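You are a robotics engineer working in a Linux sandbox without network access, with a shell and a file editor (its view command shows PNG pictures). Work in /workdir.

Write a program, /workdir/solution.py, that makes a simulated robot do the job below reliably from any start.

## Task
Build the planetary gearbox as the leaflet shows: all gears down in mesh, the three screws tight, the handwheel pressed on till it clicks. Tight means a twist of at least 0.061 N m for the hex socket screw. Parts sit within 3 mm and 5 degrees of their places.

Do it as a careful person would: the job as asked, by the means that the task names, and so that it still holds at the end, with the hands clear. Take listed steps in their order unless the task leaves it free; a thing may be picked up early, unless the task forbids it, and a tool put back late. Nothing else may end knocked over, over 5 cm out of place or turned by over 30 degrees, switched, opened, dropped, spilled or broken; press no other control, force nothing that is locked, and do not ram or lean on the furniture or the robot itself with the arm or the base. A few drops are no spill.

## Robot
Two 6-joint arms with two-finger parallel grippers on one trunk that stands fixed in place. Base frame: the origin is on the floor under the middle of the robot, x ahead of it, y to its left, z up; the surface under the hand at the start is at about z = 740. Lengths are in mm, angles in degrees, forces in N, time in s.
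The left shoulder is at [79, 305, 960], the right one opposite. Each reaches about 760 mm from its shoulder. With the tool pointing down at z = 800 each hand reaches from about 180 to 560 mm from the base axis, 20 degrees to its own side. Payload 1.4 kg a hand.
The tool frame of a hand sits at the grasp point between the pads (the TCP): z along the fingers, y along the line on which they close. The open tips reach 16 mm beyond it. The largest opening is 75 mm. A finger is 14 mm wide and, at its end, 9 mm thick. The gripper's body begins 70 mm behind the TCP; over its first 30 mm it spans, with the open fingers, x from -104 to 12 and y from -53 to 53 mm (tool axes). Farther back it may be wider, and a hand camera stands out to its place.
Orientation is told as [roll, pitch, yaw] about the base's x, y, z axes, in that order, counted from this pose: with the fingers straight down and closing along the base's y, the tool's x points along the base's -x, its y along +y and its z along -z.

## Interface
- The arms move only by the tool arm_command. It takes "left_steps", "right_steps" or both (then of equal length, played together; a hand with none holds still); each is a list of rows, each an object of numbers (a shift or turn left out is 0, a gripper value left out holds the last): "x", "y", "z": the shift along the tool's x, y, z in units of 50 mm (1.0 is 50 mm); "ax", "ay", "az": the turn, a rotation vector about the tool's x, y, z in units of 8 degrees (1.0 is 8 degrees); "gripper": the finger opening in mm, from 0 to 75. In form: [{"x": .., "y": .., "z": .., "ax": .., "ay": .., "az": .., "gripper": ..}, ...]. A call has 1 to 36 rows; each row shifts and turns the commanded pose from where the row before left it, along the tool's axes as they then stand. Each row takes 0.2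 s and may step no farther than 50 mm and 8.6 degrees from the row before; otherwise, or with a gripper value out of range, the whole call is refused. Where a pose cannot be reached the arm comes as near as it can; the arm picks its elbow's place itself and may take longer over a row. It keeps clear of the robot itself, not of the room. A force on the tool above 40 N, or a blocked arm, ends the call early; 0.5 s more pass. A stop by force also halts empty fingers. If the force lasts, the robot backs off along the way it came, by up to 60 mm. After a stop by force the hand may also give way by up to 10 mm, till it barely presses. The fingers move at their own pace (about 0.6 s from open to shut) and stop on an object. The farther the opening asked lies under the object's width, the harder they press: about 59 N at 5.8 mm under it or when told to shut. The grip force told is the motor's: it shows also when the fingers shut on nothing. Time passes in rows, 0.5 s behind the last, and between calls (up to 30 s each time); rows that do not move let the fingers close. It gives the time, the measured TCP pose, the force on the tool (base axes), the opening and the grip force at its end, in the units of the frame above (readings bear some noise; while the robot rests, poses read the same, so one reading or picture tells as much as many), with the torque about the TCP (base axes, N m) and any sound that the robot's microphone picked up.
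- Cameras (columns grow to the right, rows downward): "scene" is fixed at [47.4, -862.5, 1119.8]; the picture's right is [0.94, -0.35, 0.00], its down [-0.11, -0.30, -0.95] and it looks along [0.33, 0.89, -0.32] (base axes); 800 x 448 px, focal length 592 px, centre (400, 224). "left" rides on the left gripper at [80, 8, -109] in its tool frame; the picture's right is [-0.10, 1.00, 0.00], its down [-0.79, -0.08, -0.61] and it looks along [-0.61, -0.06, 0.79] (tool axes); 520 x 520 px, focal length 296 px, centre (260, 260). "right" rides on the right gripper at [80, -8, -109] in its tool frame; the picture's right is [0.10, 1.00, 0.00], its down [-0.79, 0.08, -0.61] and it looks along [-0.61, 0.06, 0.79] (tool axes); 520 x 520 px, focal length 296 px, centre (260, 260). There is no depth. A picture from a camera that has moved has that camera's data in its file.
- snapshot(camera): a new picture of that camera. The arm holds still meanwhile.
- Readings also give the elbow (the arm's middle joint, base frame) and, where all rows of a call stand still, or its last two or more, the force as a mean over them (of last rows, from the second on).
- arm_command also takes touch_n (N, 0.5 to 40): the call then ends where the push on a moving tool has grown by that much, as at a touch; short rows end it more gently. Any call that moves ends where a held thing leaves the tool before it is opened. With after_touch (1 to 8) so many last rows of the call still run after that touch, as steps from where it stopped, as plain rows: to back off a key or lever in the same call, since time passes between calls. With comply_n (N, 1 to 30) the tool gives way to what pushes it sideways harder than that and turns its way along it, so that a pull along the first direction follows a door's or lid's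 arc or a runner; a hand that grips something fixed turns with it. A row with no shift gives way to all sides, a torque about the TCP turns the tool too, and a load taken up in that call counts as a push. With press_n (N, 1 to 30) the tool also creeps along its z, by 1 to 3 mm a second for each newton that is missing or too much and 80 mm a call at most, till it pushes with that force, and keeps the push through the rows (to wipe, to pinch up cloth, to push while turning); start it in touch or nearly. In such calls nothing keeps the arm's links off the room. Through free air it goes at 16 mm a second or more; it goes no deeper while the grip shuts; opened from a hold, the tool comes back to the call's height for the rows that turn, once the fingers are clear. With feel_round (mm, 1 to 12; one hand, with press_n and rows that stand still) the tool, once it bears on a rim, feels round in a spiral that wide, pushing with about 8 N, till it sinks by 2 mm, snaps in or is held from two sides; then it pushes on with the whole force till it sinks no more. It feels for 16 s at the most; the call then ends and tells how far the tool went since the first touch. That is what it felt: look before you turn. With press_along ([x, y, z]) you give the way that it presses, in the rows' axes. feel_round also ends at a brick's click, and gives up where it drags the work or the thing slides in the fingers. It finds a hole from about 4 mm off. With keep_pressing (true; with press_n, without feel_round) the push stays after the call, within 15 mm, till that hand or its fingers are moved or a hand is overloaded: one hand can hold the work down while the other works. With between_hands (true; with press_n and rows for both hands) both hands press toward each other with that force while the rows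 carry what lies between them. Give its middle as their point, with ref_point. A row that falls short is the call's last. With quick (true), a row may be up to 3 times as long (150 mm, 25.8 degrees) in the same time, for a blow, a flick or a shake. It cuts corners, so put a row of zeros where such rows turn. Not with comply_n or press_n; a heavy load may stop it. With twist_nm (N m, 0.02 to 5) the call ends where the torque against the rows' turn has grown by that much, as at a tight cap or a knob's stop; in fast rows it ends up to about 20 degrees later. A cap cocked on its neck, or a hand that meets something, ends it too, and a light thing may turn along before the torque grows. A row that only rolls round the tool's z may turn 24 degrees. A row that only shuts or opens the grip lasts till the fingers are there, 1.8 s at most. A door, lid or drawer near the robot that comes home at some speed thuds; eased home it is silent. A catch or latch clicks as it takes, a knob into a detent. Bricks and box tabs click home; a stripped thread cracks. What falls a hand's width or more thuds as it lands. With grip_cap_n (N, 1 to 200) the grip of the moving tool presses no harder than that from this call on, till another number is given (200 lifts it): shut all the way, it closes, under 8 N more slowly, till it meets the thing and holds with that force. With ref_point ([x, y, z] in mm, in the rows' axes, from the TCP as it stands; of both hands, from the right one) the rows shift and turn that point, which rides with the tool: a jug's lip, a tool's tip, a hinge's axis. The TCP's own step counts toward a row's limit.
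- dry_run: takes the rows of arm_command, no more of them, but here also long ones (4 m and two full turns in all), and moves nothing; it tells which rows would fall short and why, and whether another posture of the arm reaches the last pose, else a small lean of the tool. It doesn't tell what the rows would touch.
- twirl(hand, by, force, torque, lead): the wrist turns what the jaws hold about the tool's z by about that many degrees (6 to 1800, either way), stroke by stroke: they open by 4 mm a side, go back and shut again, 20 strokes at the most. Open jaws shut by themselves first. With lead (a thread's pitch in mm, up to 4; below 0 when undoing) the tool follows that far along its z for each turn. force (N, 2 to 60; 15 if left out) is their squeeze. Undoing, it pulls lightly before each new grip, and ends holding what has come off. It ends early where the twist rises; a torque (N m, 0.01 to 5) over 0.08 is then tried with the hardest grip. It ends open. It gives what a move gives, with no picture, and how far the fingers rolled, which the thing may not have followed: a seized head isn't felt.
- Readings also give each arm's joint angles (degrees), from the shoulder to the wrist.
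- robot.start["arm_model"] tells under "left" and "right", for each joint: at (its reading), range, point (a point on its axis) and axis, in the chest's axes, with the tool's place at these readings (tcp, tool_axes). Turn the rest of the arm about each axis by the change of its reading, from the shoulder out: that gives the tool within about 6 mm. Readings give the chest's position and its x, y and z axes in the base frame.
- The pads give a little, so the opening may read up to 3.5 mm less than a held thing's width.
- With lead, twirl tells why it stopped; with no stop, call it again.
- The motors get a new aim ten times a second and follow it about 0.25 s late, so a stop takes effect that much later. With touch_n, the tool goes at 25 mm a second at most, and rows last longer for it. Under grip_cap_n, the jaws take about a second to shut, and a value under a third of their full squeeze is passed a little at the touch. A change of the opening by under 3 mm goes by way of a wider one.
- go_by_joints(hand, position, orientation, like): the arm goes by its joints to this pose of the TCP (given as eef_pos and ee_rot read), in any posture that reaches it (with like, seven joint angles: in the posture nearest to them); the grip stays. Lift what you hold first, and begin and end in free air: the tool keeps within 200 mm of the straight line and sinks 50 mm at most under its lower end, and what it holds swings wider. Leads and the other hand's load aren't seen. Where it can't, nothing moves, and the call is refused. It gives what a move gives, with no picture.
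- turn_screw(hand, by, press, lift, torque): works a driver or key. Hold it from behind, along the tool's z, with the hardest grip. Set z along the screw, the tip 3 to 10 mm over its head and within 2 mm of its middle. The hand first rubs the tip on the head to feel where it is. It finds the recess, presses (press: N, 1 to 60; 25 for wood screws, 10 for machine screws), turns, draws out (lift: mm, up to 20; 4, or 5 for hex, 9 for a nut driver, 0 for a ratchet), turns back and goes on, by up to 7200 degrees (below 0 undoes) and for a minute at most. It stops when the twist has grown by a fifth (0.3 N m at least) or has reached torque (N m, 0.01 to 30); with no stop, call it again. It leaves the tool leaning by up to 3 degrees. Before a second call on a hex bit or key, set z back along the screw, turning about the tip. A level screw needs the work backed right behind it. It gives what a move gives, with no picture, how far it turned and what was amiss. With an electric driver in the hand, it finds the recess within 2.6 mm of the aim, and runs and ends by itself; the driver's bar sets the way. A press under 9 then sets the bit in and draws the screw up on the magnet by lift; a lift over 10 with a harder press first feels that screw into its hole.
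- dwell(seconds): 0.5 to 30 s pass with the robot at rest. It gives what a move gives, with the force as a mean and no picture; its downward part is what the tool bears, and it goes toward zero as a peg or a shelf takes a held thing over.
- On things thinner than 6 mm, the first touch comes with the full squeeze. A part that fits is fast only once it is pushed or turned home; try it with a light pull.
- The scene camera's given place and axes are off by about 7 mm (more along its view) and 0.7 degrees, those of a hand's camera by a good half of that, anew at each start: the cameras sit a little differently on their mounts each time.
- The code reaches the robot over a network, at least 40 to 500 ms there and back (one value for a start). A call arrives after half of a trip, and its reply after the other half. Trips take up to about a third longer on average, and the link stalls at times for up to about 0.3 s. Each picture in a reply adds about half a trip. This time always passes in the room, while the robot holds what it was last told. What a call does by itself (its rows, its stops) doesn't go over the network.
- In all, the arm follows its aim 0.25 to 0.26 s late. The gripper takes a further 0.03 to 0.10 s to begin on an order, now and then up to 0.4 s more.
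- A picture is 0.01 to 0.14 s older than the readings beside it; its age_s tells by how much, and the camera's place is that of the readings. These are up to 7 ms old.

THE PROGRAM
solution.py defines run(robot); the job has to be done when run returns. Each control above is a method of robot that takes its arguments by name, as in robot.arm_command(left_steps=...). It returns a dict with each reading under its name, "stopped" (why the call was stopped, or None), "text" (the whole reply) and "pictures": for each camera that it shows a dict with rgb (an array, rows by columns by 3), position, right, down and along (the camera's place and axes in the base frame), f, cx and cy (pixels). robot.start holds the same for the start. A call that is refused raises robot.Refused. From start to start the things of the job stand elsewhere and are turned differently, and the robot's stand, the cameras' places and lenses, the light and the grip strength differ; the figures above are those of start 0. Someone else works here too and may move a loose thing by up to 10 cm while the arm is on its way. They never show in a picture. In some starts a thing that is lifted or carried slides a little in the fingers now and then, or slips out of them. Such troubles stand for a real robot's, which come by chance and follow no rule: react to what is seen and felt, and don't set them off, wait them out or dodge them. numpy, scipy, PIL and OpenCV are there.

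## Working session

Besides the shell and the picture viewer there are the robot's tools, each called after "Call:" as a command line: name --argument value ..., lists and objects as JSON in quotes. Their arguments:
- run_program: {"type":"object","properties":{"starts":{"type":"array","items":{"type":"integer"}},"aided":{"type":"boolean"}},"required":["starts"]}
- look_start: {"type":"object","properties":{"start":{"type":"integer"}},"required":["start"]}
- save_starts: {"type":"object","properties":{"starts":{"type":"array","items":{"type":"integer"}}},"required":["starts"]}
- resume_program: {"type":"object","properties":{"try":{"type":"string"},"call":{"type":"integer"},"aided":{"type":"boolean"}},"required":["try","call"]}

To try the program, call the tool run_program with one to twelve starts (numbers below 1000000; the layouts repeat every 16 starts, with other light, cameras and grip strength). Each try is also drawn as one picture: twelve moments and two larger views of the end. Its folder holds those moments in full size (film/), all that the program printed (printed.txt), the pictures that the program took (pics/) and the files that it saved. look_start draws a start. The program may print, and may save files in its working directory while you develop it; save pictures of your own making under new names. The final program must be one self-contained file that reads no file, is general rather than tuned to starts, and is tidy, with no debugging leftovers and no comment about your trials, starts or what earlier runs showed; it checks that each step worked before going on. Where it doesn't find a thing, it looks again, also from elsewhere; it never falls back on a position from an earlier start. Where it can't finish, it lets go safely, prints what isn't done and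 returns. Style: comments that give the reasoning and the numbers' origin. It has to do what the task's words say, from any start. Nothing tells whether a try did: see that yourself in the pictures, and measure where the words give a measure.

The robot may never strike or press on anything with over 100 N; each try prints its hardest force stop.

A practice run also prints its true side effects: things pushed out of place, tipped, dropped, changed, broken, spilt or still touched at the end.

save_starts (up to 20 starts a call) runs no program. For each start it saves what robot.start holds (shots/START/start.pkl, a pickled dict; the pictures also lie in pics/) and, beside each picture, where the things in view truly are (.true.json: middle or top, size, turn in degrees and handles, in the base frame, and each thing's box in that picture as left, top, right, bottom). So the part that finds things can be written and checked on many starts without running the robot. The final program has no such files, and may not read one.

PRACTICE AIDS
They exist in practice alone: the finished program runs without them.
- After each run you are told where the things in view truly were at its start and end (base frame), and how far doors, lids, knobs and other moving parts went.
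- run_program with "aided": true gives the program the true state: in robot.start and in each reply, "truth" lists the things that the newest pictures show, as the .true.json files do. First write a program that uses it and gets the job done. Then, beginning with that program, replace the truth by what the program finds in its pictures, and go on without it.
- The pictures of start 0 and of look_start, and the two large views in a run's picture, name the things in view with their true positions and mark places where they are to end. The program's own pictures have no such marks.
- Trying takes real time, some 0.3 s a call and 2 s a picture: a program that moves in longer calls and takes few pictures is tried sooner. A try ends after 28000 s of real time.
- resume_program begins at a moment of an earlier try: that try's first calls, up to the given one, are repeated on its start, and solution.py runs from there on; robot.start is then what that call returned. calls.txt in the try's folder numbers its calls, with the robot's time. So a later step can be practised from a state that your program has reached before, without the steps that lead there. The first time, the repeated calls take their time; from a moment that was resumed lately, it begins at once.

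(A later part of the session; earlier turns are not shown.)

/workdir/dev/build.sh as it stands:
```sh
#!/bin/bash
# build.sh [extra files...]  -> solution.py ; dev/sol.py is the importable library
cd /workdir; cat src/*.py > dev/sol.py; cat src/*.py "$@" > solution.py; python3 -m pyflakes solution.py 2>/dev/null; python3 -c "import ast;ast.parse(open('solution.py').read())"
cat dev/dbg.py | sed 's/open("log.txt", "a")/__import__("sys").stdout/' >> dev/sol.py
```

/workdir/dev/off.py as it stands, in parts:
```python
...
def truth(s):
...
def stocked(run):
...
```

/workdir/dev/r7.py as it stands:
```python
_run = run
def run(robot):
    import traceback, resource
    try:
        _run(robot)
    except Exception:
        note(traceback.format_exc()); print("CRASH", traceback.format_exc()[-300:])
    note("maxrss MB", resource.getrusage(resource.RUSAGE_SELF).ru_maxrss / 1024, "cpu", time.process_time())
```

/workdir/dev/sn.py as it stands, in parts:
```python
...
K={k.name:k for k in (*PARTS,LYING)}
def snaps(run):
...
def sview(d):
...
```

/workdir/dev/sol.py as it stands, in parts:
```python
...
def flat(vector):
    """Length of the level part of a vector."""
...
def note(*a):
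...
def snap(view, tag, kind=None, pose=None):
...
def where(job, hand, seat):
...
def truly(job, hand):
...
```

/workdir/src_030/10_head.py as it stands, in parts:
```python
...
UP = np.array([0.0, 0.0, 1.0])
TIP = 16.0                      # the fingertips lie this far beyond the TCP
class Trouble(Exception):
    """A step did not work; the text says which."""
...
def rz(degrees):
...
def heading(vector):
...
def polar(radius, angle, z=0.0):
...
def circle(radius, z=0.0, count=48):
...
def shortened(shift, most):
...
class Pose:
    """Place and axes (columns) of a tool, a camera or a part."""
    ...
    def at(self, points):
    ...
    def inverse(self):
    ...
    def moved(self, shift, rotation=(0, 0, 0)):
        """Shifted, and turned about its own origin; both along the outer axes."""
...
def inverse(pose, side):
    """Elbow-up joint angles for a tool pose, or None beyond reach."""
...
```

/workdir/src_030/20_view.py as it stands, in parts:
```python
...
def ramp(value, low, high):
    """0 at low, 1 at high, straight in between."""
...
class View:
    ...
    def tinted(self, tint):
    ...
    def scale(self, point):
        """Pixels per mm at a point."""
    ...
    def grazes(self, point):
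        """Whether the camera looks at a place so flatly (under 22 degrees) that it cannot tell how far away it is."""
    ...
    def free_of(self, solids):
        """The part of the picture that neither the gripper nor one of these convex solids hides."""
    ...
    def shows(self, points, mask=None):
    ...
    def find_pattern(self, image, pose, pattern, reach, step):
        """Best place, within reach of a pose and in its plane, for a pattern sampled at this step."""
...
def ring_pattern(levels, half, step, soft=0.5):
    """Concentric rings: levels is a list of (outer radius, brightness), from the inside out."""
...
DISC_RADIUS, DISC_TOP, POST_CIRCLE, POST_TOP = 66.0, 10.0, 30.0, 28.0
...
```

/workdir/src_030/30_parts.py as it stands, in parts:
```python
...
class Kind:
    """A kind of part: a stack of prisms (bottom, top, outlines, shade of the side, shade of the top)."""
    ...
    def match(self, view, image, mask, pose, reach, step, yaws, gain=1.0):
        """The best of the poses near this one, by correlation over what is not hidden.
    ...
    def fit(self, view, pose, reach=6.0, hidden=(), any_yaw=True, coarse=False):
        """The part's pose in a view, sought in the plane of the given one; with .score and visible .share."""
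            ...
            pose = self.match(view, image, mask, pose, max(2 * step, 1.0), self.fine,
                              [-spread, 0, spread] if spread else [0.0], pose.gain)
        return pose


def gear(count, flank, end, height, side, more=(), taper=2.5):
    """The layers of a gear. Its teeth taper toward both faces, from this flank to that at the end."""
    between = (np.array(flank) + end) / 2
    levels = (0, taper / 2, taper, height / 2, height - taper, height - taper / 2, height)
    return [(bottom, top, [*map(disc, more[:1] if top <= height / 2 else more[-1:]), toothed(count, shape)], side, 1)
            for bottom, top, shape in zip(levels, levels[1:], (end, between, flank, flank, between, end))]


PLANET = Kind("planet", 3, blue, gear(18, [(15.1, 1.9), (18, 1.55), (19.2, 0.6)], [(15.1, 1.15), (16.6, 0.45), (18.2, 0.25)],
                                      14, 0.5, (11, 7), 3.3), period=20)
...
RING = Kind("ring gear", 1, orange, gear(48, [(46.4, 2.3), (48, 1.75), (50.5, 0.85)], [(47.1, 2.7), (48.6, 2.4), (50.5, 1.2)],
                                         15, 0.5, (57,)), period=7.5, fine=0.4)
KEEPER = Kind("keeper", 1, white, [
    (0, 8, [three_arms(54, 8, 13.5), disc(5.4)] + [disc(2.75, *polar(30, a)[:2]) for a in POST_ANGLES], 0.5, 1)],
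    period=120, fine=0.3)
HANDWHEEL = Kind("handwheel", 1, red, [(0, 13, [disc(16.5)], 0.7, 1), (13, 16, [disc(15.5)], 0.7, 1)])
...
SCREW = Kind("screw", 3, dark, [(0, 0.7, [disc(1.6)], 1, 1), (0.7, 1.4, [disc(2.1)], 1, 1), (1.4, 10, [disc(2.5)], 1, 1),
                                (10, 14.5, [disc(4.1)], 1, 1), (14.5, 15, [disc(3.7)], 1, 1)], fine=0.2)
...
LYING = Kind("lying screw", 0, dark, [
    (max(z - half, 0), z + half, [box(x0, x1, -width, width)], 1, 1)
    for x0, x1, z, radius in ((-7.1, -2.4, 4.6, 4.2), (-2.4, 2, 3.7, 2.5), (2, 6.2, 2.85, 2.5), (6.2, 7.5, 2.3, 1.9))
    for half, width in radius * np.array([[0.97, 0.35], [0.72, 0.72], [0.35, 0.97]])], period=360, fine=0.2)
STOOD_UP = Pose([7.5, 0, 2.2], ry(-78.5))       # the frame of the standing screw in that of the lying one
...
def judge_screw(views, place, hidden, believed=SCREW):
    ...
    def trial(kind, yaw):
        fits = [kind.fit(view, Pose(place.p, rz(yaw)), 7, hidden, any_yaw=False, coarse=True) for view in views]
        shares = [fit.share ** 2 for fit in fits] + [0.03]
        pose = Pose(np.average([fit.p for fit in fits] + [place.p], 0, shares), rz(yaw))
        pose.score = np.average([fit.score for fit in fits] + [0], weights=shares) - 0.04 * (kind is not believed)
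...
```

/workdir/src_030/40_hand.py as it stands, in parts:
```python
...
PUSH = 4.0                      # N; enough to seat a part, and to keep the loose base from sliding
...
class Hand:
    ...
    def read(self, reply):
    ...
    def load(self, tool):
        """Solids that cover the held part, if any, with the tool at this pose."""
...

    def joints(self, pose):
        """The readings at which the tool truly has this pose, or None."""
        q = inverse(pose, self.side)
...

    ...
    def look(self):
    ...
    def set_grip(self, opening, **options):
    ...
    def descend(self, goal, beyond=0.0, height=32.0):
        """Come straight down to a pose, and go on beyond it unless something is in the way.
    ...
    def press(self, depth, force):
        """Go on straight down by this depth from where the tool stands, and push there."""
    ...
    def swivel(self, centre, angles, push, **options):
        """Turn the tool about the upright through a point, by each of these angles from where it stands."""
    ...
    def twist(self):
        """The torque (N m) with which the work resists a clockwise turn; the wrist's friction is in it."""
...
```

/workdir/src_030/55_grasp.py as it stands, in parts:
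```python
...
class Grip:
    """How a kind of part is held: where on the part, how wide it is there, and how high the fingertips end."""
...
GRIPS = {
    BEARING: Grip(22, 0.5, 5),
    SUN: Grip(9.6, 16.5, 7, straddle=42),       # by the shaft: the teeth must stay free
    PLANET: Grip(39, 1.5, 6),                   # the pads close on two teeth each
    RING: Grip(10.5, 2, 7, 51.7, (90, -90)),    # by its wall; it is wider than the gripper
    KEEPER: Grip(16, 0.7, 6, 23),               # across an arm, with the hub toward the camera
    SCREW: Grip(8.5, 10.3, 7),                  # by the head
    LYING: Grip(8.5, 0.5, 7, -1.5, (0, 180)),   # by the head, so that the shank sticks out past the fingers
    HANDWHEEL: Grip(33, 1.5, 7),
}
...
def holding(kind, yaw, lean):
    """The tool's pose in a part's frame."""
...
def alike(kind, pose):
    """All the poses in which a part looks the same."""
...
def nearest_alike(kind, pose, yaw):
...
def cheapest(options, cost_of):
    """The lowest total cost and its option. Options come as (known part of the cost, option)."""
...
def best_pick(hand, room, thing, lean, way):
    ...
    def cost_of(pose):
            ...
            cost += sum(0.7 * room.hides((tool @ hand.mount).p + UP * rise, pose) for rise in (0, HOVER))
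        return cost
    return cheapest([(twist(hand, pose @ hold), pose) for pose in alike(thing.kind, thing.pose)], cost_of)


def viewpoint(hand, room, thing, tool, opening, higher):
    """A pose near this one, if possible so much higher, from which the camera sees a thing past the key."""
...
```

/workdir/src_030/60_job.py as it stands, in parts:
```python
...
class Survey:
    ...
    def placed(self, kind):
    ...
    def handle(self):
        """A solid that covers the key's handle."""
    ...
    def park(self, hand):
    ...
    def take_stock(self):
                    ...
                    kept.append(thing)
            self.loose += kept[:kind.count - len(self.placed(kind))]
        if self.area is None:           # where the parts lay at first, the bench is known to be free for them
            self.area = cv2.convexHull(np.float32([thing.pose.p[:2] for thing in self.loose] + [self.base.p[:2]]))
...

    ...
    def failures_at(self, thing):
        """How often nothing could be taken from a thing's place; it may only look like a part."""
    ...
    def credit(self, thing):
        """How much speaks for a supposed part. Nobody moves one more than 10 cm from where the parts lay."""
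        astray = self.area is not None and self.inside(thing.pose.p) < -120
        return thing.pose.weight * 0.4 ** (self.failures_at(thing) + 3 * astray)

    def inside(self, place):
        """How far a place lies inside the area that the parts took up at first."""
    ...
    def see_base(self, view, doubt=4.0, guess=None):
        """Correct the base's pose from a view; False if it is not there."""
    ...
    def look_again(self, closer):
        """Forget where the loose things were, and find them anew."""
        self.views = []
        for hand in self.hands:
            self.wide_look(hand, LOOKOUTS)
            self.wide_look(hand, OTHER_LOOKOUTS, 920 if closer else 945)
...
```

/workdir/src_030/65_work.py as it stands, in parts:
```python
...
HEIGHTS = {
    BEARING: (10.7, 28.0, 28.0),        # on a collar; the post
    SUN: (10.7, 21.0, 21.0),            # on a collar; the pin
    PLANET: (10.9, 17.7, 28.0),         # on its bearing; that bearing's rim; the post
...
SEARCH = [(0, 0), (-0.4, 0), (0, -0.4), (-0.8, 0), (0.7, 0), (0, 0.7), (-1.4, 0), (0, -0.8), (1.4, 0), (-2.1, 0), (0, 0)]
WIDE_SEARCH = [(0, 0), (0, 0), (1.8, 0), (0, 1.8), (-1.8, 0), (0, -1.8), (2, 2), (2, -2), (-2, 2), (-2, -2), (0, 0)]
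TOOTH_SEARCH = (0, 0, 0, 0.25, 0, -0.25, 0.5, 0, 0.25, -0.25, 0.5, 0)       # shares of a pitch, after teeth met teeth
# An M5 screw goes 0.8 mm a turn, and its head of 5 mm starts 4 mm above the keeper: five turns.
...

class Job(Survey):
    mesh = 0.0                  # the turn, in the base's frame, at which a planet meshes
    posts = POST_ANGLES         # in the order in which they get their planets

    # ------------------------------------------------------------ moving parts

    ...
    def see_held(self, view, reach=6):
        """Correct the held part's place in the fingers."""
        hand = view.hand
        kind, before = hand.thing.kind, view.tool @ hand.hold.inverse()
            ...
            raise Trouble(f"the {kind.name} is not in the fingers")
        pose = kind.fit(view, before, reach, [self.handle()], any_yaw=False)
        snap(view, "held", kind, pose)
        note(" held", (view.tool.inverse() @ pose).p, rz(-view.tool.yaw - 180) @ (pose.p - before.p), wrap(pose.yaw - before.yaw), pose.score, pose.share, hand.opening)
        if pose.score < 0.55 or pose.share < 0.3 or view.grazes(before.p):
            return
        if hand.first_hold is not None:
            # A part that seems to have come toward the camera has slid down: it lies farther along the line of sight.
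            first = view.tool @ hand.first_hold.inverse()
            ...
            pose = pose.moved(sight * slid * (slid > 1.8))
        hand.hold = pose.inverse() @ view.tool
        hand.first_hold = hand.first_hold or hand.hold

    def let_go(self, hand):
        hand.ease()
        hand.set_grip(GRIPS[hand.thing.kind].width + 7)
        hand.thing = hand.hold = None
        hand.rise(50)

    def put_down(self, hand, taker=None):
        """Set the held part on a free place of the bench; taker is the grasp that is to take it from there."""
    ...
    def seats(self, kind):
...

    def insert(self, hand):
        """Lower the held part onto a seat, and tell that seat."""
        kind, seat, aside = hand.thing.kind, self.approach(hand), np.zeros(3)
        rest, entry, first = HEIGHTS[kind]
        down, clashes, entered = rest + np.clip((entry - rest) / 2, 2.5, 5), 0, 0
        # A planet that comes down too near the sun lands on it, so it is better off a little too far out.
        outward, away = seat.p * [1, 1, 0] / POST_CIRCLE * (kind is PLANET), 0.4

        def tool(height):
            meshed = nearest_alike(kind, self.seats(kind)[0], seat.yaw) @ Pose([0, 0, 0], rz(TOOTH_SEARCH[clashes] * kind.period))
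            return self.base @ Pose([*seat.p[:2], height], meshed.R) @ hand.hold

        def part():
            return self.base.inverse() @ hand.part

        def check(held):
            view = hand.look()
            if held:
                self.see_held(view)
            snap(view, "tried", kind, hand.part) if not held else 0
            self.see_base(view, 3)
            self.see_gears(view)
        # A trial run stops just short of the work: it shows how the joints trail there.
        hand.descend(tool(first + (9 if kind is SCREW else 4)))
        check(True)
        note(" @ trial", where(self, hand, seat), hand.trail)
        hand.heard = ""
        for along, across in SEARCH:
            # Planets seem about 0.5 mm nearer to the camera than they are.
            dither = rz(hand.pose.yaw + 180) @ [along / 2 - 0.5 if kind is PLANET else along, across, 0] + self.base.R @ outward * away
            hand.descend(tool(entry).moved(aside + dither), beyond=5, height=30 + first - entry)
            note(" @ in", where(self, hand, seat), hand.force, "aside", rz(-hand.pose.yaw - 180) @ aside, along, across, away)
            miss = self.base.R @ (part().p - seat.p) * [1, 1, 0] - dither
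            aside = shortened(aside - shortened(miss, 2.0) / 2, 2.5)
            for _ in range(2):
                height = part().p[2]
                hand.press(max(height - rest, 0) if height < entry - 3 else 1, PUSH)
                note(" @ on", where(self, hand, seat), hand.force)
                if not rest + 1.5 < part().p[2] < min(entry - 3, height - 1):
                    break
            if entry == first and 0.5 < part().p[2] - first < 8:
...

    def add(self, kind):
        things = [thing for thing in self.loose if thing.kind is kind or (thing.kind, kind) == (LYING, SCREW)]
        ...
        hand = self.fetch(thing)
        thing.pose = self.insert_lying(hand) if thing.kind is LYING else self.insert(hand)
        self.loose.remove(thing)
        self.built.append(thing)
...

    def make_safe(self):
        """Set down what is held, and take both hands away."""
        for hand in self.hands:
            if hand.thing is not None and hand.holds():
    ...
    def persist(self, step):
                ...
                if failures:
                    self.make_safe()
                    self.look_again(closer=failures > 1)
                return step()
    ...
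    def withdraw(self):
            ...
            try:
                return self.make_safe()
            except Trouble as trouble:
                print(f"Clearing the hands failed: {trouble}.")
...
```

View /workdir/view/a.png

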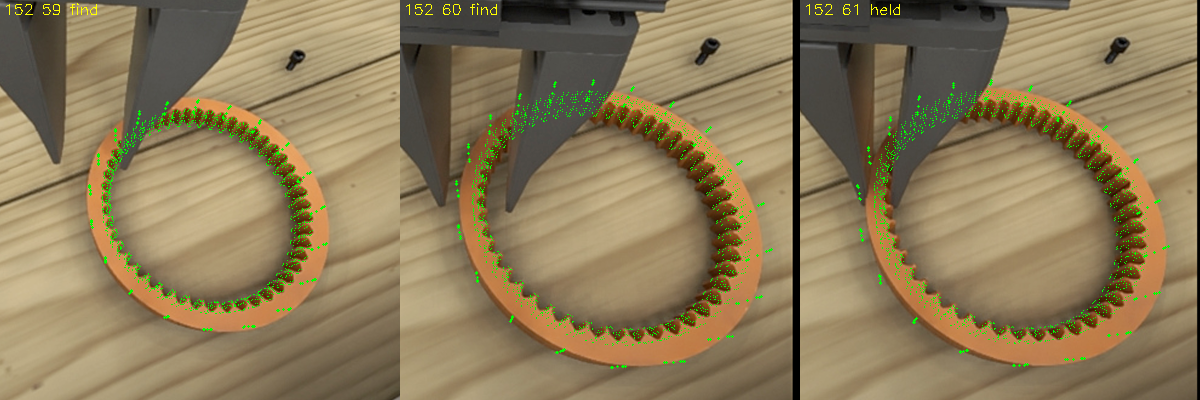

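```bash
cd /workdir/dev; cat > t78.py <<'E'
from sn import *
import time
from multiprocessing import Pool
def sized(kind,view,pose,reach):
    pose=kind.fit(view,pose,reach,[],kind is RING)
    s0=pose.score
    for step in (4,4,2,1):
        sight=pose.at([0,0,kind.middle])-view.camera.p
        pose=max([pose]+[kind.fit(view,pose.moved(sight*k*step/sight[2]),3,[],kind is RING) for k in (-1,1)],key=lambda p:p.score)
    return pose,s0
def one(run):
    D=snaps(run);out=[]
    for name in('ring gear','keeper'):
        idx=[i for i,d in enumerate(D) if d['kind']==name and d['tag']=='held'][:3]
        for i in idx:
            d=D[i];v=sview(d);p=Pose(*d['pose']);q,s0=sized(K[name],v,p,6)
            out.append(f"{name[0]}{i} {s0:.2f}>{q.score:.2f} dz{p.p[2]-q.p[2]:+.0f} ({(v.tool.inverse()@q).p[0]:.1f},{(v.tool.inverse()@q).p[1]:.1f})")
    return run[-3:]+' '+' | '.join(out)
if __name__=='__main__':
    with Pool(2,maxtasksperchild=1) as P:
        for l in P.imap(one,[r.split('/')[-1] for r in sorted(glob.glob('/workdir/runs/030_start*'))]): print(l)
E
python3 t78.py
```

```text
144 r47 0.82>0.96 dz+3 (-0.5,-51.6) | r48 0.77>0.91 dz+4 (0.1,-52.1) | r49 0.78>0.91 dz+4 (0.4,-52.0) | k57 0.97>0.98 dz-1 (23.5,0.2) | k58 0.86>0.86 dz+0 (23.1,0.3) | k59 0.86>0.86 dz-0 (23.1,0.2)
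145 r50 0.89>0.96 dz+2 (-0.5,51.4) | r51 0.85>0.95 dz+3 (-0.2,51.8) | r52 0.85>0.94 dz+3 (0.0,51.6) | k56 0.94>0.95 dz-1 (21.8,-0.1) | k57 0.88>0.88 dz-0 (21.8,-0.2) | k58 0.88>0.88 dz-0 (21.9,-0.2)
147 r48 0.93>0.95 dz+1 (-9.1,-51.5) | r49 0.89>0.90 dz+1 (-8.5,-51.8) | r50 0.91>0.92 dz+1 (-8.2,-51.6) | k54 0.98>0.98 dz-1 (23.5,0.4) | k55 0.90>0.90 dz-0 (23.1,0.4) | k56 0.88>0.88 dz-0 (23.1,0.3)
149 r51 0.94>0.96 dz+1 (-7.8,-51.3) | r52 0.92>0.94 dz+1 (-7.5,-51.4) | r53 0.92>0.93 dz+1 (-7.5,-51.4) | k57 0.97>0.98 dz-1 (22.8,0.1) | k58 0.89>0.90 dz-1 (22.9,-0.0) | k59 0.88>0.88 dz-0 (22.4,0.1)
150 r45 0.91>0.94 dz+1 (-0.7,50.8) | r48 0.92>0.94 dz+1 (-0.7,51.1) | r49 0.88>0.89 dz+1 (-1.1,50.9) | k57 0.95>0.97 dz-2 (24.7,-0.6) | k58 0.86>0.87 dz-1 (24.3,-0.5) | k59 0.88>0.89 dz-1 (24.3,-0.4)
151 r47 0.85>0.96 dz+3 (-2.9,51.6) | r48 0.43>0.92 dz+11 (-1.1,51.3) | r49 0.42>0.91 dz+11 (-0.9,51.2) | k55 0.97>0.97 dz-1 (24.3,-0.0) | k56 0.90>0.90 dz-1 (24.3,0.0) | k57 0.89>0.89 dz-1 (24.3,0.0)
152 r61 0.71>0.97 dz+6 (-1.2,-51.7) | r62 0.72>0.95 dz+6 (-0.9,-51.7) | r63 0.72>0.95 dz+6 (-0.8,-51.7) | k84 0.97>0.97 dz-1 (23.7,-0.1) | k85 0.89>0.89 dz-1 (23.8,-0.1) | k86 0.88>0.88 dz-1 (23.8,-0.1)
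154 r46 0.92>0.92 dz+1 (-6.8,51.7) | r47 0.70>0.83 dz+5 (-5.2,54.4) | r48 0.79>0.83 dz+2 (-4.7,54.1) | k52 0.96>0.98 dz-2 (25.7,-0.2) | k53 0.90>0.90 dz-1 (25.3,-0.1) | k54 0.87>0.87 dz-1 (25.3,-0.1)
155 r42 0.84>0.97 dz+3 (-2.4,51.6) | r43 0.86>0.94 dz+3 (-2.3,51.7) | r44 0.87>0.93 dz+2 (-1.9,51.2) | k48 0.93>0.94 dz-1 (25.8,0.1) | k49 0.93>0.93 dz-0 (25.1,0.0) | k52 0.95>0.96 dz-1 (24.4,-0.1)
157 r49 0.94>0.95 dz-1 (-0.0,-51.0) | r50 0.94>0.94 dz+0 (-0.1,-51.5) | r51 0.93>0.93 dz-0 (0.3,-51.5) | k55 0.94>0.95 dz-1 (27.3,-0.4) | k56 0.94>0.95 dz-1 (27.4,-0.3) | k59 0.94>0.95 dz-2 (23.2,-0.3)
158 r50 0.93>0.96 dz+1 (-0.4,51.3) | r51 0.88>0.93 dz+2 (0.1,51.7) | r52 0.87>0.93 dz+2 (0.4,51.4) | k56 0.96>0.98 dz-2 (24.2,-0.3) | k57 0.90>0.91 dz-1 (23.9,-0.2) | k58 0.88>0.88 dz-1 (23.8,-0.1)
159 r48 0.96>0.96 dz+0 (-7.5,51.4) | r49 0.94>0.94 dz+0 (-7.1,51.5) | r50 0.92>0.93 dz-1 (-6.5,50.8) | k54 0.96>0.97 dz-1 (23.9,0.1) | k55 0.89>0.89 dz-1 (23.9,0.1) | k56 0.87>0.87 dz-1 (24.0,0.1)
```

```bash
cd /workdir; cat > /tmp/edit1.py <<'E'
import re
def sub(path, old, new, count=1):
    s=open(path).read()
    assert s.count(old)>=1, (path, old[:60])
    assert count==0 or s.count(old)==count, (path, old[:60], s.count(old))
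    open(path,'w').write(s.replace(old,new))
P='src/30_parts.py'
sub(P,'''                              [-spread, 0, spread] if spread else [0.0], pose.gain)
        return pose

''','''                              [-spread, 0, spread] if spread else [0.0], pose.gain)
        return pose

    def fit_by_size(self, view, pose, reach, hidden, any_yaw):
        """Like fit, but up to 15 mm higher or lower too: a large part's size in the picture tells its distance."""
        pose = self.fit(view, pose, reach, hidden, any_yaw)
        for step in (4, 4, 4, 2, 1):
            sight = pose.at([0, 0, self.middle]) - view.camera.p
            others = [self.fit(view, pose.moved(sight * rise / sight[2]), 3, hidden, any_yaw) for rise in (-step, step)]
            pose = max([pose] + others, key=lambda pose: pose.score)
        return pose

''')
sub(P,'''        shares = [fit.share ** 2 for fit in fits] + [0.03]
''','''        shares = [(fit.share * view.scale(place.p)) ** 2 for fit, view in zip(fits, views)] + [0.03]
''')
P='src/40_hand.py'
sub(P,'''    def joints(self, pose):
''','''    def felt_at(self, z):
        """The held part's underside is truly at height z. Pictures only fix its line of sight, so it lies on that."""
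        sight = self.part.p - (self.pose @ self.mount).p
        self.hold = self.first_hold = self.part.moved(sight * (z - self.part.p[2]) / sight[2]).inverse() @ self.pose

    def joints(self, pose):
''')
P='src/55_grasp.py'
sub(P,'''    LYING: Grip(8.5, 0.5, 7, -1.5, (0, 180)),   # by the head, so that the shank sticks out past the fingers
''','''    LYING: Grip(8.5, 0.5, 8.5, -1.5, range(0, 360, 30)),    # by the head, so that the shank sticks out
''')
sub(P,'''        return cost
    return cheapest([(twist(hand, pose @ hold), pose) for pose in alike(thing.kind, thing.pose)], cost_of)
''','''        return cost
    # A lying screw is best taken by its sides, else by its ends; taken aslant, it may jump away.
    aslant = (thing.kind is LYING) * (2 * (way % 180 > 0) + 2 * (way % 90 > 0))
    return cheapest([(aslant + twist(hand, pose @ hold), pose) for pose in alike(thing.kind, thing.pose)], cost_of)
''')
P='src/60_job.py'
sub(P,'''            self.loose += kept[:kind.count - len(self.placed(kind))]
''','''            self.loose += [thing for thing in kept if self.credit(thing)][:kind.count - len(self.placed(kind))]
''')
sub(P,'''        """How much speaks for a supposed part. Nobody moves one more than 10 cm from where the parts lay."""
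        astray = self.area is not None and self.inside(thing.pose.p) < -120
        return thing.pose.weight * 0.4 ** (self.failures_at(thing) + 3 * astray)
''','''        """How much speaks for a supposed part. Nobody moves one more than 10 cm, though it may roll on."""
        astray = 0 if self.area is None else -self.inside(thing.pose.p)
        return thing.pose.weight * 0.4 ** self.failures_at(thing) * ramp(astray, 170, 100) ** 3
''')
sub(P,'''        """Forget where the loose things were, and find them anew."""
        self.views = []
        for hand in self.hands:
''','''        """Forget where the loose things were, and find them anew; first from where the trouble was."""
        self.views = [hand.look() for hand in self.hands]
        for hand in self.hands:
            self.park(hand)
        for hand in self.hands:
''')
P='src/65_work.py'
sub(P,'''WIDE_SEARCH = [(0, 0), (0, 0), (1.8, 0), (0, 1.8), (-1.8, 0), (0, -1.8), (2, 2), (2, -2), (-2, 2), (-2, -2), (0, 0)]
''','''# A screw's bevelled tip finds its hole from 1.2 mm off, so these places cover all within 3.5 mm.
SCREW_SEARCH = np.vstack([np.zeros((2, 3)), polar(-1.5, np.arange(6) * 60.0), polar(-2.7, np.arange(6) * 60.0 + 30)])
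HOLE_PATTERN = ring_pattern([(1.6, 0.4), (2.8, 0), (3.9, 1), (99, 0.5)], 4.05, 0.15)     # a hole in the keeper
''')
sub(P,'''        """Correct the held part's place in the fingers."""
''','''        """Correct the held part's place in the fingers; tells how well the picture bears it out."""
''')
sub(P,'''        pose = kind.fit(view, before, reach, [self.handle()], any_yaw=False)
''','''        large = kind in (RING, KEEPER)
        pose = (kind.fit_by_size if large else kind.fit)(view, before, reach, [self.handle()], any_yaw=kind is RING)
        score = pose.score
''')
sub(P,'''        if pose.score < 0.55 or pose.share < 0.3 or view.grazes(before.p):
            return
        if hand.first_hold is not None:
''','''        if score < 0.55 or pose.share < 0.3 or view.grazes(before.p):
            return score
        if hand.first_hold is not None and not large:
''')
sub(P,'''        hand.hold = pose.inverse() @ view.tool
        hand.first_hold = hand.first_hold or hand.hold
''','''        hand.hold = (nearest_alike(kind, pose, before.yaw) if large else pose).inverse() @ view.tool
        hand.first_hold = hand.first_hold or hand.hold
        return score
''')
sub(P,'''        hand.set_grip(GRIPS[hand.thing.kind].width + 7)
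''','''        hand.set_grip(max(GRIPS[hand.thing.kind].width, hand.opening) + 7)
''')
s=open(P).read()
a=s.index('    def insert(self, hand):');b=s.index('    def add(self, kind):')
new='''    def insert(self, hand):
        """Lower the held part onto a seat, and tell that seat."""
        kind, seat, aside = hand.thing.kind, self.approach(hand), np.zeros(3)
        rest, entry, first = HEIGHTS[kind]
        down, clashes, entered = rest + np.clip((entry - rest) / 2, 2.5, 4), 0, 0
        push = PUSH / 2 if kind is RING else PUSH       # held by its wall, the ring tilts under more
        # A planet that comes down too near the sun lands on it, so it is better off a little too far out.
        outward, away = seat.p * [1, 1, 0] / POST_CIRCLE * (kind is PLANET), 0.4

        def tool(height):
            meshed = nearest_alike(kind, self.seats(kind)[0], seat.yaw).R @ rz(TOOTH_SEARCH[clashes] * kind.period)
            return self.base @ Pose([*seat.p[:2], height], meshed) @ hand.hold

        def part():
            return self.base.inverse() @ hand.part

        def check():
            view = hand.look()
            score = self.see_held(view)
            self.see_base(view, 3)
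            self.see_gears(view)
            return score
        # A trial run stops just short of the work: it shows how the joints trail there.
        hand.descend(tool(first + 4))
        check()
        note(" @ trial", where(self, hand, seat), hand.trail)
        hand.heard = ""
        for along, across in SEARCH[:5] if kind is RING else SEARCH:
            # Held parts seem about 0.5 mm nearer to the camera than they are.
            along = (along / 2 if kind is PLANET else along) - 0.5
            dither = rz(hand.pose.yaw + 180) @ [along, across, 0] + self.base.R @ outward * away
            hand.descend(tool(entry).moved(aside + dither), beyond=5, height=30 + first - entry)
            note(" @ in", where(self, hand, seat), hand.force, "aside", rz(-hand.pose.yaw - 180) @ aside, along, across, away)
            aside = made_up(aside, self.base.R @ (part().p - seat.p) - dither)
            for _ in range(2):
                height = part().p[2]
                hand.press(max(height - rest, 0) if height < entry - 3 else 1, push)
                note(" @ on", where(self, hand, seat), hand.force)
                if not rest + 1.5 < part().p[2] < min(entry - 3, height - 1):
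                    break
            if entry == first and 0.5 < part().p[2] - first < 8:        # nothing stands that high
                hand.felt_at(hand.part.p[2] + first - 0.5 - part().p[2])
                note(" @ lower", where(self, hand, seat))
            if part().p[2] > rest + 2 and (kind in (PLANET, RING) or part().p[2] < entry - 2):
                # Teeth that stand on teeth, and a part that sticks in its fit, come free when it is rocked.
                swing = 120 / max(kind.radius, 20)
                hand.swivel(hand.part.p, swing * np.array([0.5, 1, 0.5, 0, -0.5, -1, -0.5, 0]), push)
                hand.press(max(part().p[2] - rest, 0) if part().p[2] < entry - 2 else 1, push)
                note(" @ rocked", where(self, hand, seat), hand.force)
            if kind is HANDWHEEL and part().p[2] < entry - 3 and not hand.heard:
                hand.press(2, 2.5 * push)
            # A planet that gets onto its bearing again and again, but not down, is held up by the fingers.
            entered += kind is PLANET and part().p[2] < entry - 2.2
            if hand.heard if kind is HANDWHEEL else part().p[2] < down or entered > 2:
                return Pose(seat.p, rz(part().yaw) if kind is not KEEPER else seat.R)
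            level, height = self.base.p[2], part().p[2]
            if check() < 0.8 and kind is RING:
                raise Trouble("the ring gear has tilted in the fingers")
            self.base = self.base.moved(UP * (level - self.base.p[2]))      # the arm bends while it pushes
            note(" @ down", where(self, hand, seat), hand.force)
            clashes += kind in (PLANET, RING) and height > 20.5
            if height > entry + 1.2:
                away = away + 1.0 if away < 3 else 0.0
            elif height > entry - 2.2:
                away = max(away - 0.7, -0.6)
        raise Trouble(f"the {kind.name} did not go down")

    def insert_screw(self, hand, push=PUSH):
        """Lower the held screw into a hole of the keeper, and tell that seat.

        The hole leaves the shank 0.25 mm all round, so it is sought in the picture itself. Pictures tell heights
        poorly: the tip first feels the keeper beside the hole, and is in when it gets lower than that.
        """
        seat, aside = self.approach(hand), np.zeros(3)
        top, axes, viewwise = self.base.p[2] + KEEPER_TOP, (self.base @ seat).R, rz(hand.pose.yaw + 180)

        def lower(place, beyond=6.5):
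            """Tells how far from this place the tip has come to rest."""
            hand.descend(Pose(place, axes) @ hand.hold, beyond, height=30)
            note(" @ in" if beyond else " @ trial", viewwise.T @ (hand.part.p - place), hand.force)
            return hand.part.p - place

        def mouth():
            return Pose([*self.base.at(seat.p + UP * 6)[:2], top])

        def see_hole():
            """From just above the keeper, where the screw stands 11 mm beyond the hole in the picture."""
            sight = hand.part.p - (hand.pose @ hand.mount).p
            lower(mouth().p + viewwise @ [11, 0, 0] + 9 * sight / sight[2], 0)
            view = hand.look()
            self.see_held(view)
            self.see_base(view, 3)
            place, score = view.find_pattern(view.tinted(bright), mouth(), HOLE_PATTERN, 2.7, 0.15)
            clear = view.shows(place + circle(3.3, 0, 12), view.free_of(hand.load(view.tool))).all()
            snap(view, "hole", SCREW, Pose(place))
            note(" hole", viewwise.T @ (place - mouth().p), score, clear)
            return place if score > 0.45 and clear else mouth().p
        hole = see_hole()
        for _ in range(3):
            # Toward the hub, a push cannot tip the keeper off its posts.
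            miss = lower(hole + polar(6, heading(self.base.p - hole)))
            hand.felt_at(top)
            if miss[2] > -3:            # lower down, it may have met nothing
                break
        for count, dither in enumerate(SCREW_SEARCH @ viewwise.T):
            if count % 3 == 2:
                hole = see_hole()
            aside = made_up(aside, miss + aside)
            miss = lower(hole + dither + aside)
            if miss[2] > 1:
                hand.felt_at(top)
            if push:
                hand.press(max(6 + miss[2], 0) if miss[2] < -2.5 else 1, push)
            note(" @ on", viewwise.T @ (hand.part.p - hole), hand.part.p[2] - top + 34.5, hand.force, truly(self, hand))
            if hand.part.p[2] < top - 3:
                return seat
        raise Trouble("the screw did not go down")

    def insert_lying(self, hand):
        """A screw that was taken lying goes in with the hand leaning the other way.

        It would swivel between the pads under a push, so it is only lowered.
        """
        screw = hand.thing
        screw.kind, hand.hold, hand.first_hold = SCREW, STOOD_UP.inverse() @ hand.hold, None
        try:
            return self.insert_screw(hand, push=0)
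        except Trouble:
            screw.kind, hand.hold, hand.first_hold = LYING, STOOD_UP @ hand.hold, None
            raise

'''
open(P,'w').write(s[:a]+new+s[b:])
sub(P,'''        thing.pose = self.insert_lying(hand) if thing.kind is LYING else self.insert(hand)
''','''        thing.pose = {SCREW: self.insert_screw, LYING: self.insert_lying}.get(thing.kind, self.insert)(hand)
''')
sub(P,'''

class Job(Survey):
''','''

def made_up(aside, miss):
    """How far aside to aim next, after a part has landed this far from where it should; half of a miss is chance."""
    return shortened(aside - shortened(miss * [1, 1, 0], 2.0) / 2, 2.5)


class Job(Survey):
''')
sub(P,'''    def make_safe(self):
        """Set down what is held, and take both hands away."""
''','''    def empty_hands(self):
        """Set down what is held, and lift both hands off the work."""
''')
sub(P,'''            hand.thing = hand.hold = None
        for hand in self.hands:
            self.park(hand)
''','''            hand.thing = hand.hold = None
''')
sub(P,'''                    self.make_safe()
                    self.look_again''','''                    self.empty_hands()
                    self.look_again''')
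sub(P,'''                return self.make_safe()
''','''                self.empty_hands()
                for hand in self.hands:
                    self.park(hand)
                return
''')
E
python3 /tmp/edit1.py && cat src/10_head.py | sed -n 1,110p
```

```text
"""Build the planetary gearbox with two soft arms and their hand cameras."""
from contextlib import suppress
from functools import lru_cache
from itertools import groupby, product

import cv2
import numpy as np
from scipy.ndimage import map_coordinates
from scipy.optimize import least_squares
from scipy.spatial.transform import Rotation

TABLE = 740.0                   # height of the bench, from the robot's description
UP = np.array([0.0, 0.0, 1.0])
TIP = 16.0                      # the fingertips lie this far beyond the TCP


class Trouble(Exception):
    """A step did not work; the text says which."""


# ---------------------------------------------------------------- geometry

def about(axis, degrees):
    """Rotation matrix about x, y or z (0, 1, 2); for an array of angles, one matrix each."""
    c, s = np.cos(np.radians(degrees)), np.sin(np.radians(degrees))
    i, j = (axis + 1) % 3, (axis + 2) % 3
    R = np.zeros(np.shape(degrees) + (3, 3))
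    R[..., axis, axis], R[..., i, i], R[..., j, j], R[..., i, j], R[..., j, i] = 1, c, c, -s, s
    return R


def rx(degrees):
    return about(0, degrees)


def ry(degrees):
    return about(1, degrees)


def rz(degrees):
    return about(2, degrees)


def turn(vector):
    """Rotation matrix of a rotation vector in degrees."""
    return cv2.Rodrigues(np.radians(np.asarray(vector, float)))[0]


def turn_vector(matrix):
    return Rotation.from_matrix(matrix).as_rotvec(degrees=True)


DOWN = np.diag([-1.0, 1.0, -1.0])       # tool axes at roll = pitch = yaw = 0


def tool_axes(yaw, lean=0.0):
    """Tool axes with a level closing line; a lean above 0 points the fingers away from the camera."""
    return rz(yaw) @ ry(-lean) @ DOWN


def wrap(angle, period=360.0):
    return (angle + period / 2) % period - period / 2


def heading(vector):
    return np.degrees(np.arctan2(vector[1], vector[0]))


def polar(radius, angle, z=0.0):
    angle = np.radians(angle)
    return np.stack(np.broadcast_arrays(radius * np.cos(angle), radius * np.sin(angle), z), -1)


def circle(radius, z=0.0, count=48):
    return polar(radius, np.arange(count) * 360.0 / count, z)


def flat(vector):
    """Length of the level part of a vector."""
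    return float(np.hypot(vector[0], vector[1]))


def shortened(shift, most):
    return shift * min(1.0, most / max(flat(shift), 1e-6))


def slant(axes):
    """Degrees by which a part's own z is off the vertical."""
    return float(np.degrees(np.arccos(np.clip(axes[2, 2], -1, 1))))


class Pose:
    """Place and axes (columns) of a tool, a camera or a part."""

    def __init__(self, place, axes=np.eye(3)):
        self.p = np.array(place, float)
        self.R = np.array(axes, float)

    def __matmul__(self, other):
        return Pose(self.at(other.p), self.R @ other.R)

    def at(self, points):
        return np.asarray(points, float) @ self.R.T + self.p

    def inverse(self):
        return Pose(-self.R.T @ self.p, self.R.T)

    def moved(self, shift, rotation=(0, 0, 0)):
        """Shifted, and turned about its own origin; both along the outer axes."""
        return Pose(self.p + shift, turn(rotation) @ self.R)
```

```bash
cd /workdir; dev/build.sh dev/dbg.py dev/r7.py; cd dev; cat t70.py; cat > t79.py <<'E'
from sn import *
import re
from multiprocessing import Pool
def one(run):
    D=snaps(run);L=open(f'/workdir/runs/{run}/log.txt').read().split('\n');out=[];hdr=''
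    res={}
    for k,l in enumerate(L):
        if l.startswith('== tighten'): hdr=l[11:24]+str(k)
        m=re.match(r'   # (\d+) head',l)
        if m and hdr:
            r=next((x for x in L[k:k+5] if x.startswith('  regrip')),None)
            if r is None: continue
            d=D[int(m[1])];v=sview(d)
            if v.opening<15: continue
            n=[float(x) for x in re.findall(r'-?\d+\.?\d*',r)]
            # base-fit position of the screw relative to the tool, as the program used it
            tips=v.tool.at([0,0,TIP]);ztop=tips[2]-n[2]+2.2
            hold=holding(SCREW,v.tool.yaw,float(hdr.split()[1]))
            place=v.tool.p-rz(v.tool.yaw+180)@n[:3]-hold.p
            guess=Pose([*place[:2],ztop-15])
            head=Kind('head',1,dark,SCREW.layers[3:],fine=0.2)
            p=SCREW.fit(v,guess.moved(UP*0),4,[],any_yaw=False) if 0 else head.fit(v,guess,4,[],any_yaw=False)
            res.setdefault(hdr,[]).append([*(rz(-v.tool.yaw-180)@(p.p-guess.p))[:2],p.score,n[0],n[1]])
    return '\n'.join(f"{run[-3:]} {h[:9]} n{len(r)} off {np.median(r,0)[:2].round(1)} sd {np.std(r,0)[:2].round(1)} score {np.median(r,0)[2]:.2f} handoff {np.mean(r,0)[3:].round(1)} {np.std(r,0)[3:].round(1)}" for h,r in res.items())
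if __name__=='__main__':
    with Pool(2,maxtasksperchild=1) as P:
        for l in P.imap(one,[r.split('/')[-1] for r in sorted(glob.glob('/workdir/runs/030_start*'))]): print(l)
E
python3 t79.py
```

```text
from off import *
import resource,time,sol
sol.note=lambda *a:0
print(resource.getrusage(0).ru_maxrss/1024, R0['pictures']['left']['rgb'].dtype)
t=time.time();j=stocked(sys.argv[1]);print(resource.getrusage(0).ru_maxrss/1024,time.time()-t,len(j.views))
for t in j.loose: print(t.kind.name,t.pose.p,round(t.pose.weight,2))
t=time.time();j.order_posts();j.plan(j.loose[0],0);print(resource.getrusage(0).ru_maxrss/1024,time.time()-t)
144 right 0 1 n18 off [-1.2 -0.1] sd [0.2 0.2] score 0.93 handoff [-0.   0.1] [0.8 0.8]
144 right 0 7 n36 off [-1.3 -1.7] sd [0.3 0.2] score 0.93 handoff [ 0. -0.] [0.6 1.1]
144 left 0 15 n21 off [-1.1  0.8] sd [0.2 0.2] score 0.92 handoff [-0.1  0. ] [0.6 1. ]
145 right 0 1 n20 off [ 0.  -0.3] sd [0.2 0.2] score 0.93 handoff [ 0.1 -0. ] [0.6 0.8]
145 right 0 2 n16 off [-0.  -0.7] sd [0.2 0.2] score 0.86 handoff [ 0.1 -0.1] [0.8 0.8]
145 right 7 2 n20 off [ 1.6 -0.7] sd [0.3 0.1] score 0.91 handoff [ 0.  -0.2] [0.7 1. ]
147 left 0 16 n19 off [-1.6  1.3] sd [0.2 0.2] score 0.93 handoff [0.  0.1] [0.5 0.6]
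147 left 7 21 n14 off [1.9 0.8] sd [0.4 0.2] score 0.87 handoff [-0.2 -0. ] [0.7 0.5]
147 left 0 20 n14 off [-0.6  0.5] sd [0.4 0.1] score 0.92 handoff [ 0.  -0.1] [0.5 0.5]
149 right 0 1 n14 off [-2.1 -0. ] sd [0.4 0.2] score 0.91 handoff [-0. -0.] [0.7 0.4]
149 right 0 1 n18 off [-1.4 -0. ] sd [0.4 0.2] score 0.90 handoff [ 0. -0.] [0.7 0.7]
149 right 7 1 n16 off [ 0.1 -0.4] sd [0.3 0.2] score 0.94 handoff [-0.2 -0.2] [0.7 0.7]
150 right 0 1 n19 off [-0.3 -1. ] sd [0.2 0.2] score 0.94 handoff [-0.  -0.3] [0.8 0.7]
150 right 0 1 n16 off [-0.7 -1.1] sd [0.2 0.1] score 0.90 handoff [ 0.2 -0.3] [0.5 0.8]
150 right 0 4 n60 off [-0.1 -1.1] sd [0.3 0.2] score 0.92 handoff [-0.1 -0.1] [0.7 0.7]
151 right 0 2 n13 off [-0.7  0.1] sd [0.1 0.1] score 0.91 handoff [0.1 0.1] [0.4 0.6]
151 left 7 21 n12 off [ 1.4 -0.2] sd [0.3 0.2] score 0.93 handoff [-0.3 -0.1] [0.8 0.5]
151 left 0 21 n25 off [-1.  -0.2] sd [0.2 0.2] score 0.92 handoff [ 0. -0.] [0.8 0.7]
152 right 0 1 n15 off [-0.9 -0.9] sd [0.3 0.2] score 0.95 handoff [-0.  -0.2] [0.6 0.6]
152 right 0 4 n56 off [-0.3 -0.5] sd [0.3 0.2] score 0.89 handoff [-0.  0.] [0.6 0.5]
152 right -7  n62 off [-3.2 -0.3] sd [0.2 0.2] score 0.93 handoff [-0.   0.1] [0.7 0.4]
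152 right -7  n6 off [-3.2 -0.3] sd [0.1 0.2] score 0.96 handoff [0.1 0.1] [1.  0.5]
154 left 0 21 n16 off [-0.1 -0.2] sd [0.3 0.2] score 0.88 handoff [ 0.  -0.2] [0.5 0.9]
154 right 0 2 n22 off [-0.9  0. ] sd [0.2 0.2] score 0.92 handoff [-0.   0.1] [0.7 0.7]
154 right 7 2 n22 off [1.8 0.2] sd [0.2 0.2] score 0.92 handoff [-0.1  0.1] [0.5 0.9]

157 right 0 1 n19 off [-0.8  0.2] sd [0.2 0.1] score 0.91 handoff [0.  0.1] [0.6 0.7]
157 right 0 2 n15 off [-0.8 -0.3] sd [0.4 0.1] score 0.87 handoff [0.1 0.1] [0.5 0.7]
157 right 7 2 n6 off [-1.8  1.2] sd [0.6 2.1] score 0.64 handoff [0.3 0.1] [0.6 0.6]
157 right 7 2 n8 off [-1.1  1.5] sd [0.6 0.5] score 0.60 handoff [0.2 0.1] [0.7 0.6]
157 right 7 2 n8 off [-1.3  1.3] sd [0.7 0.5] score 0.62 handoff [0.1 0. ] [0.6 0.7]
157 right 7 2 n8 off [-0.6  1.2] sd [0.9 0.7] score 0.60 handoff [0.2 0.1] [0.5 0.6]
157 right 7 2 n8 off [-1.7  1.5] sd [0.5 0.6] score 0.62 handoff [0.1 0.1] [0.4 0.5]
157 right 7 2 n8 off [-0.1  1.8] sd [0.7 0.4] score 0.61 handoff [0.  0.2] [0.7 0.7]
158 right 0 1 n19 off [-0.8 -0.5] sd [0.2 0.2] score 0.93 handoff [0.1 0.1] [0.5 0.5]
158 right 0 1 n14 off [-0.9 -0.9] sd [0.3 0.2] score 0.93 handoff [ 0.2 -0.2] [0.4 0.7]
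158 right 7 2 n13 off [ 0.4 -0.6] sd [0.2 0.2] score 0.84 handoff [ 0. -0.] [0.5 0.7]
159 right 0 1 n19 off [-0.7 -0.2] sd [0.2 0.2] score 0.91 handoff [-0.  0.] [0.5 0.7]
159 left 0 18 n15 off [-0.1 -0.3] sd [0.2 0.1] score 0.89 handoff [-0.  -0.2] [0.8 0.5]
159 right 0 2 n16 off [-0.5  0.1] sd [0.3 0.2] score 0.91 handoff [0.1 0. ] [0.9 0.6]
```

```bash
cd /workdir/dev; cat > t80.py <<'E'
from off import *
import sol
from multiprocessing import Pool
sol.note=lambda *a:0
def one(run):
    j=stocked(run);T=[t for t in truth(int(run.split('start')[1])) if 'screw' in t['name']]
    s=run[-3:]
    for t in j.loose:
        if t.kind in(SCREW,LYING): s+=f" | {t.kind.name[0]} w{t.pose.weight:.2f} d{min(flat(np.array(x['centre'])-t.pose.p) for x in T):.0f}"+(f" yaw{t.pose.yaw:.0f}" if t.kind is LYING else '')
    return s+f' n={len(j.loose)}'
if __name__=='__main__':
    with Pool(2,maxtasksperchild=1) as P:
        for l in P.imap(one,[r.split('/')[-1] for p in sys.argv[1:] for r in sorted(glob.glob(f'/workdir/runs/{p}*'))]): print(l)
E
time python3 t80.py 030; grep -h "stock.*screw" ../runs/030_start150/log.txt | head -3
```

```text
144 | s w0.91 d16 | s w0.90 d11 | s w0.89 d26 n=13
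145 | s w0.93 d17 | s w0.88 d12 | s w0.70 d13 n=13
147 | s w0.92 d8 | s w0.91 d9 | s w0.88 d6 n=13
149 | s w0.98 d3 | s w0.91 d78 | s w0.91 d2 n=13
150 | s w0.96 d4 | s w0.94 d4 | l w0.19 d5 yaw-90 n=13
151 | s w0.94 d126 | s w0.93 d5 | s w0.88 d6 n=13
152 | s w0.93 d6 | s w0.92 d4 | s w0.91 d3 n=13
154 | s w0.93 d14 | s w0.92 d11 | s w0.68 d15 n=13
155 | s w0.93 d14 | s w0.93 d11 | s w0.92 d16 n=13
157 | s w0.99 d20 | s w0.97 d21 | s w0.55 d15 n=13
158 | s w0.98 d18 | s w0.95 d24 | s w0.66 d22 n=13
159 | s w0.95 d10 | s w0.95 d10 | s w0.25 d6 n=13
stock screw [535.4 -242.7 740.0] 0.97 0.00
stock screw [386.9 7.8 740.0] 0.93 0.00
stock lying screw [423.3 28.4 740.0] 0.21 -90.00
real	4m18.819s
user	8m17.581s
sys	0m5.476s
```

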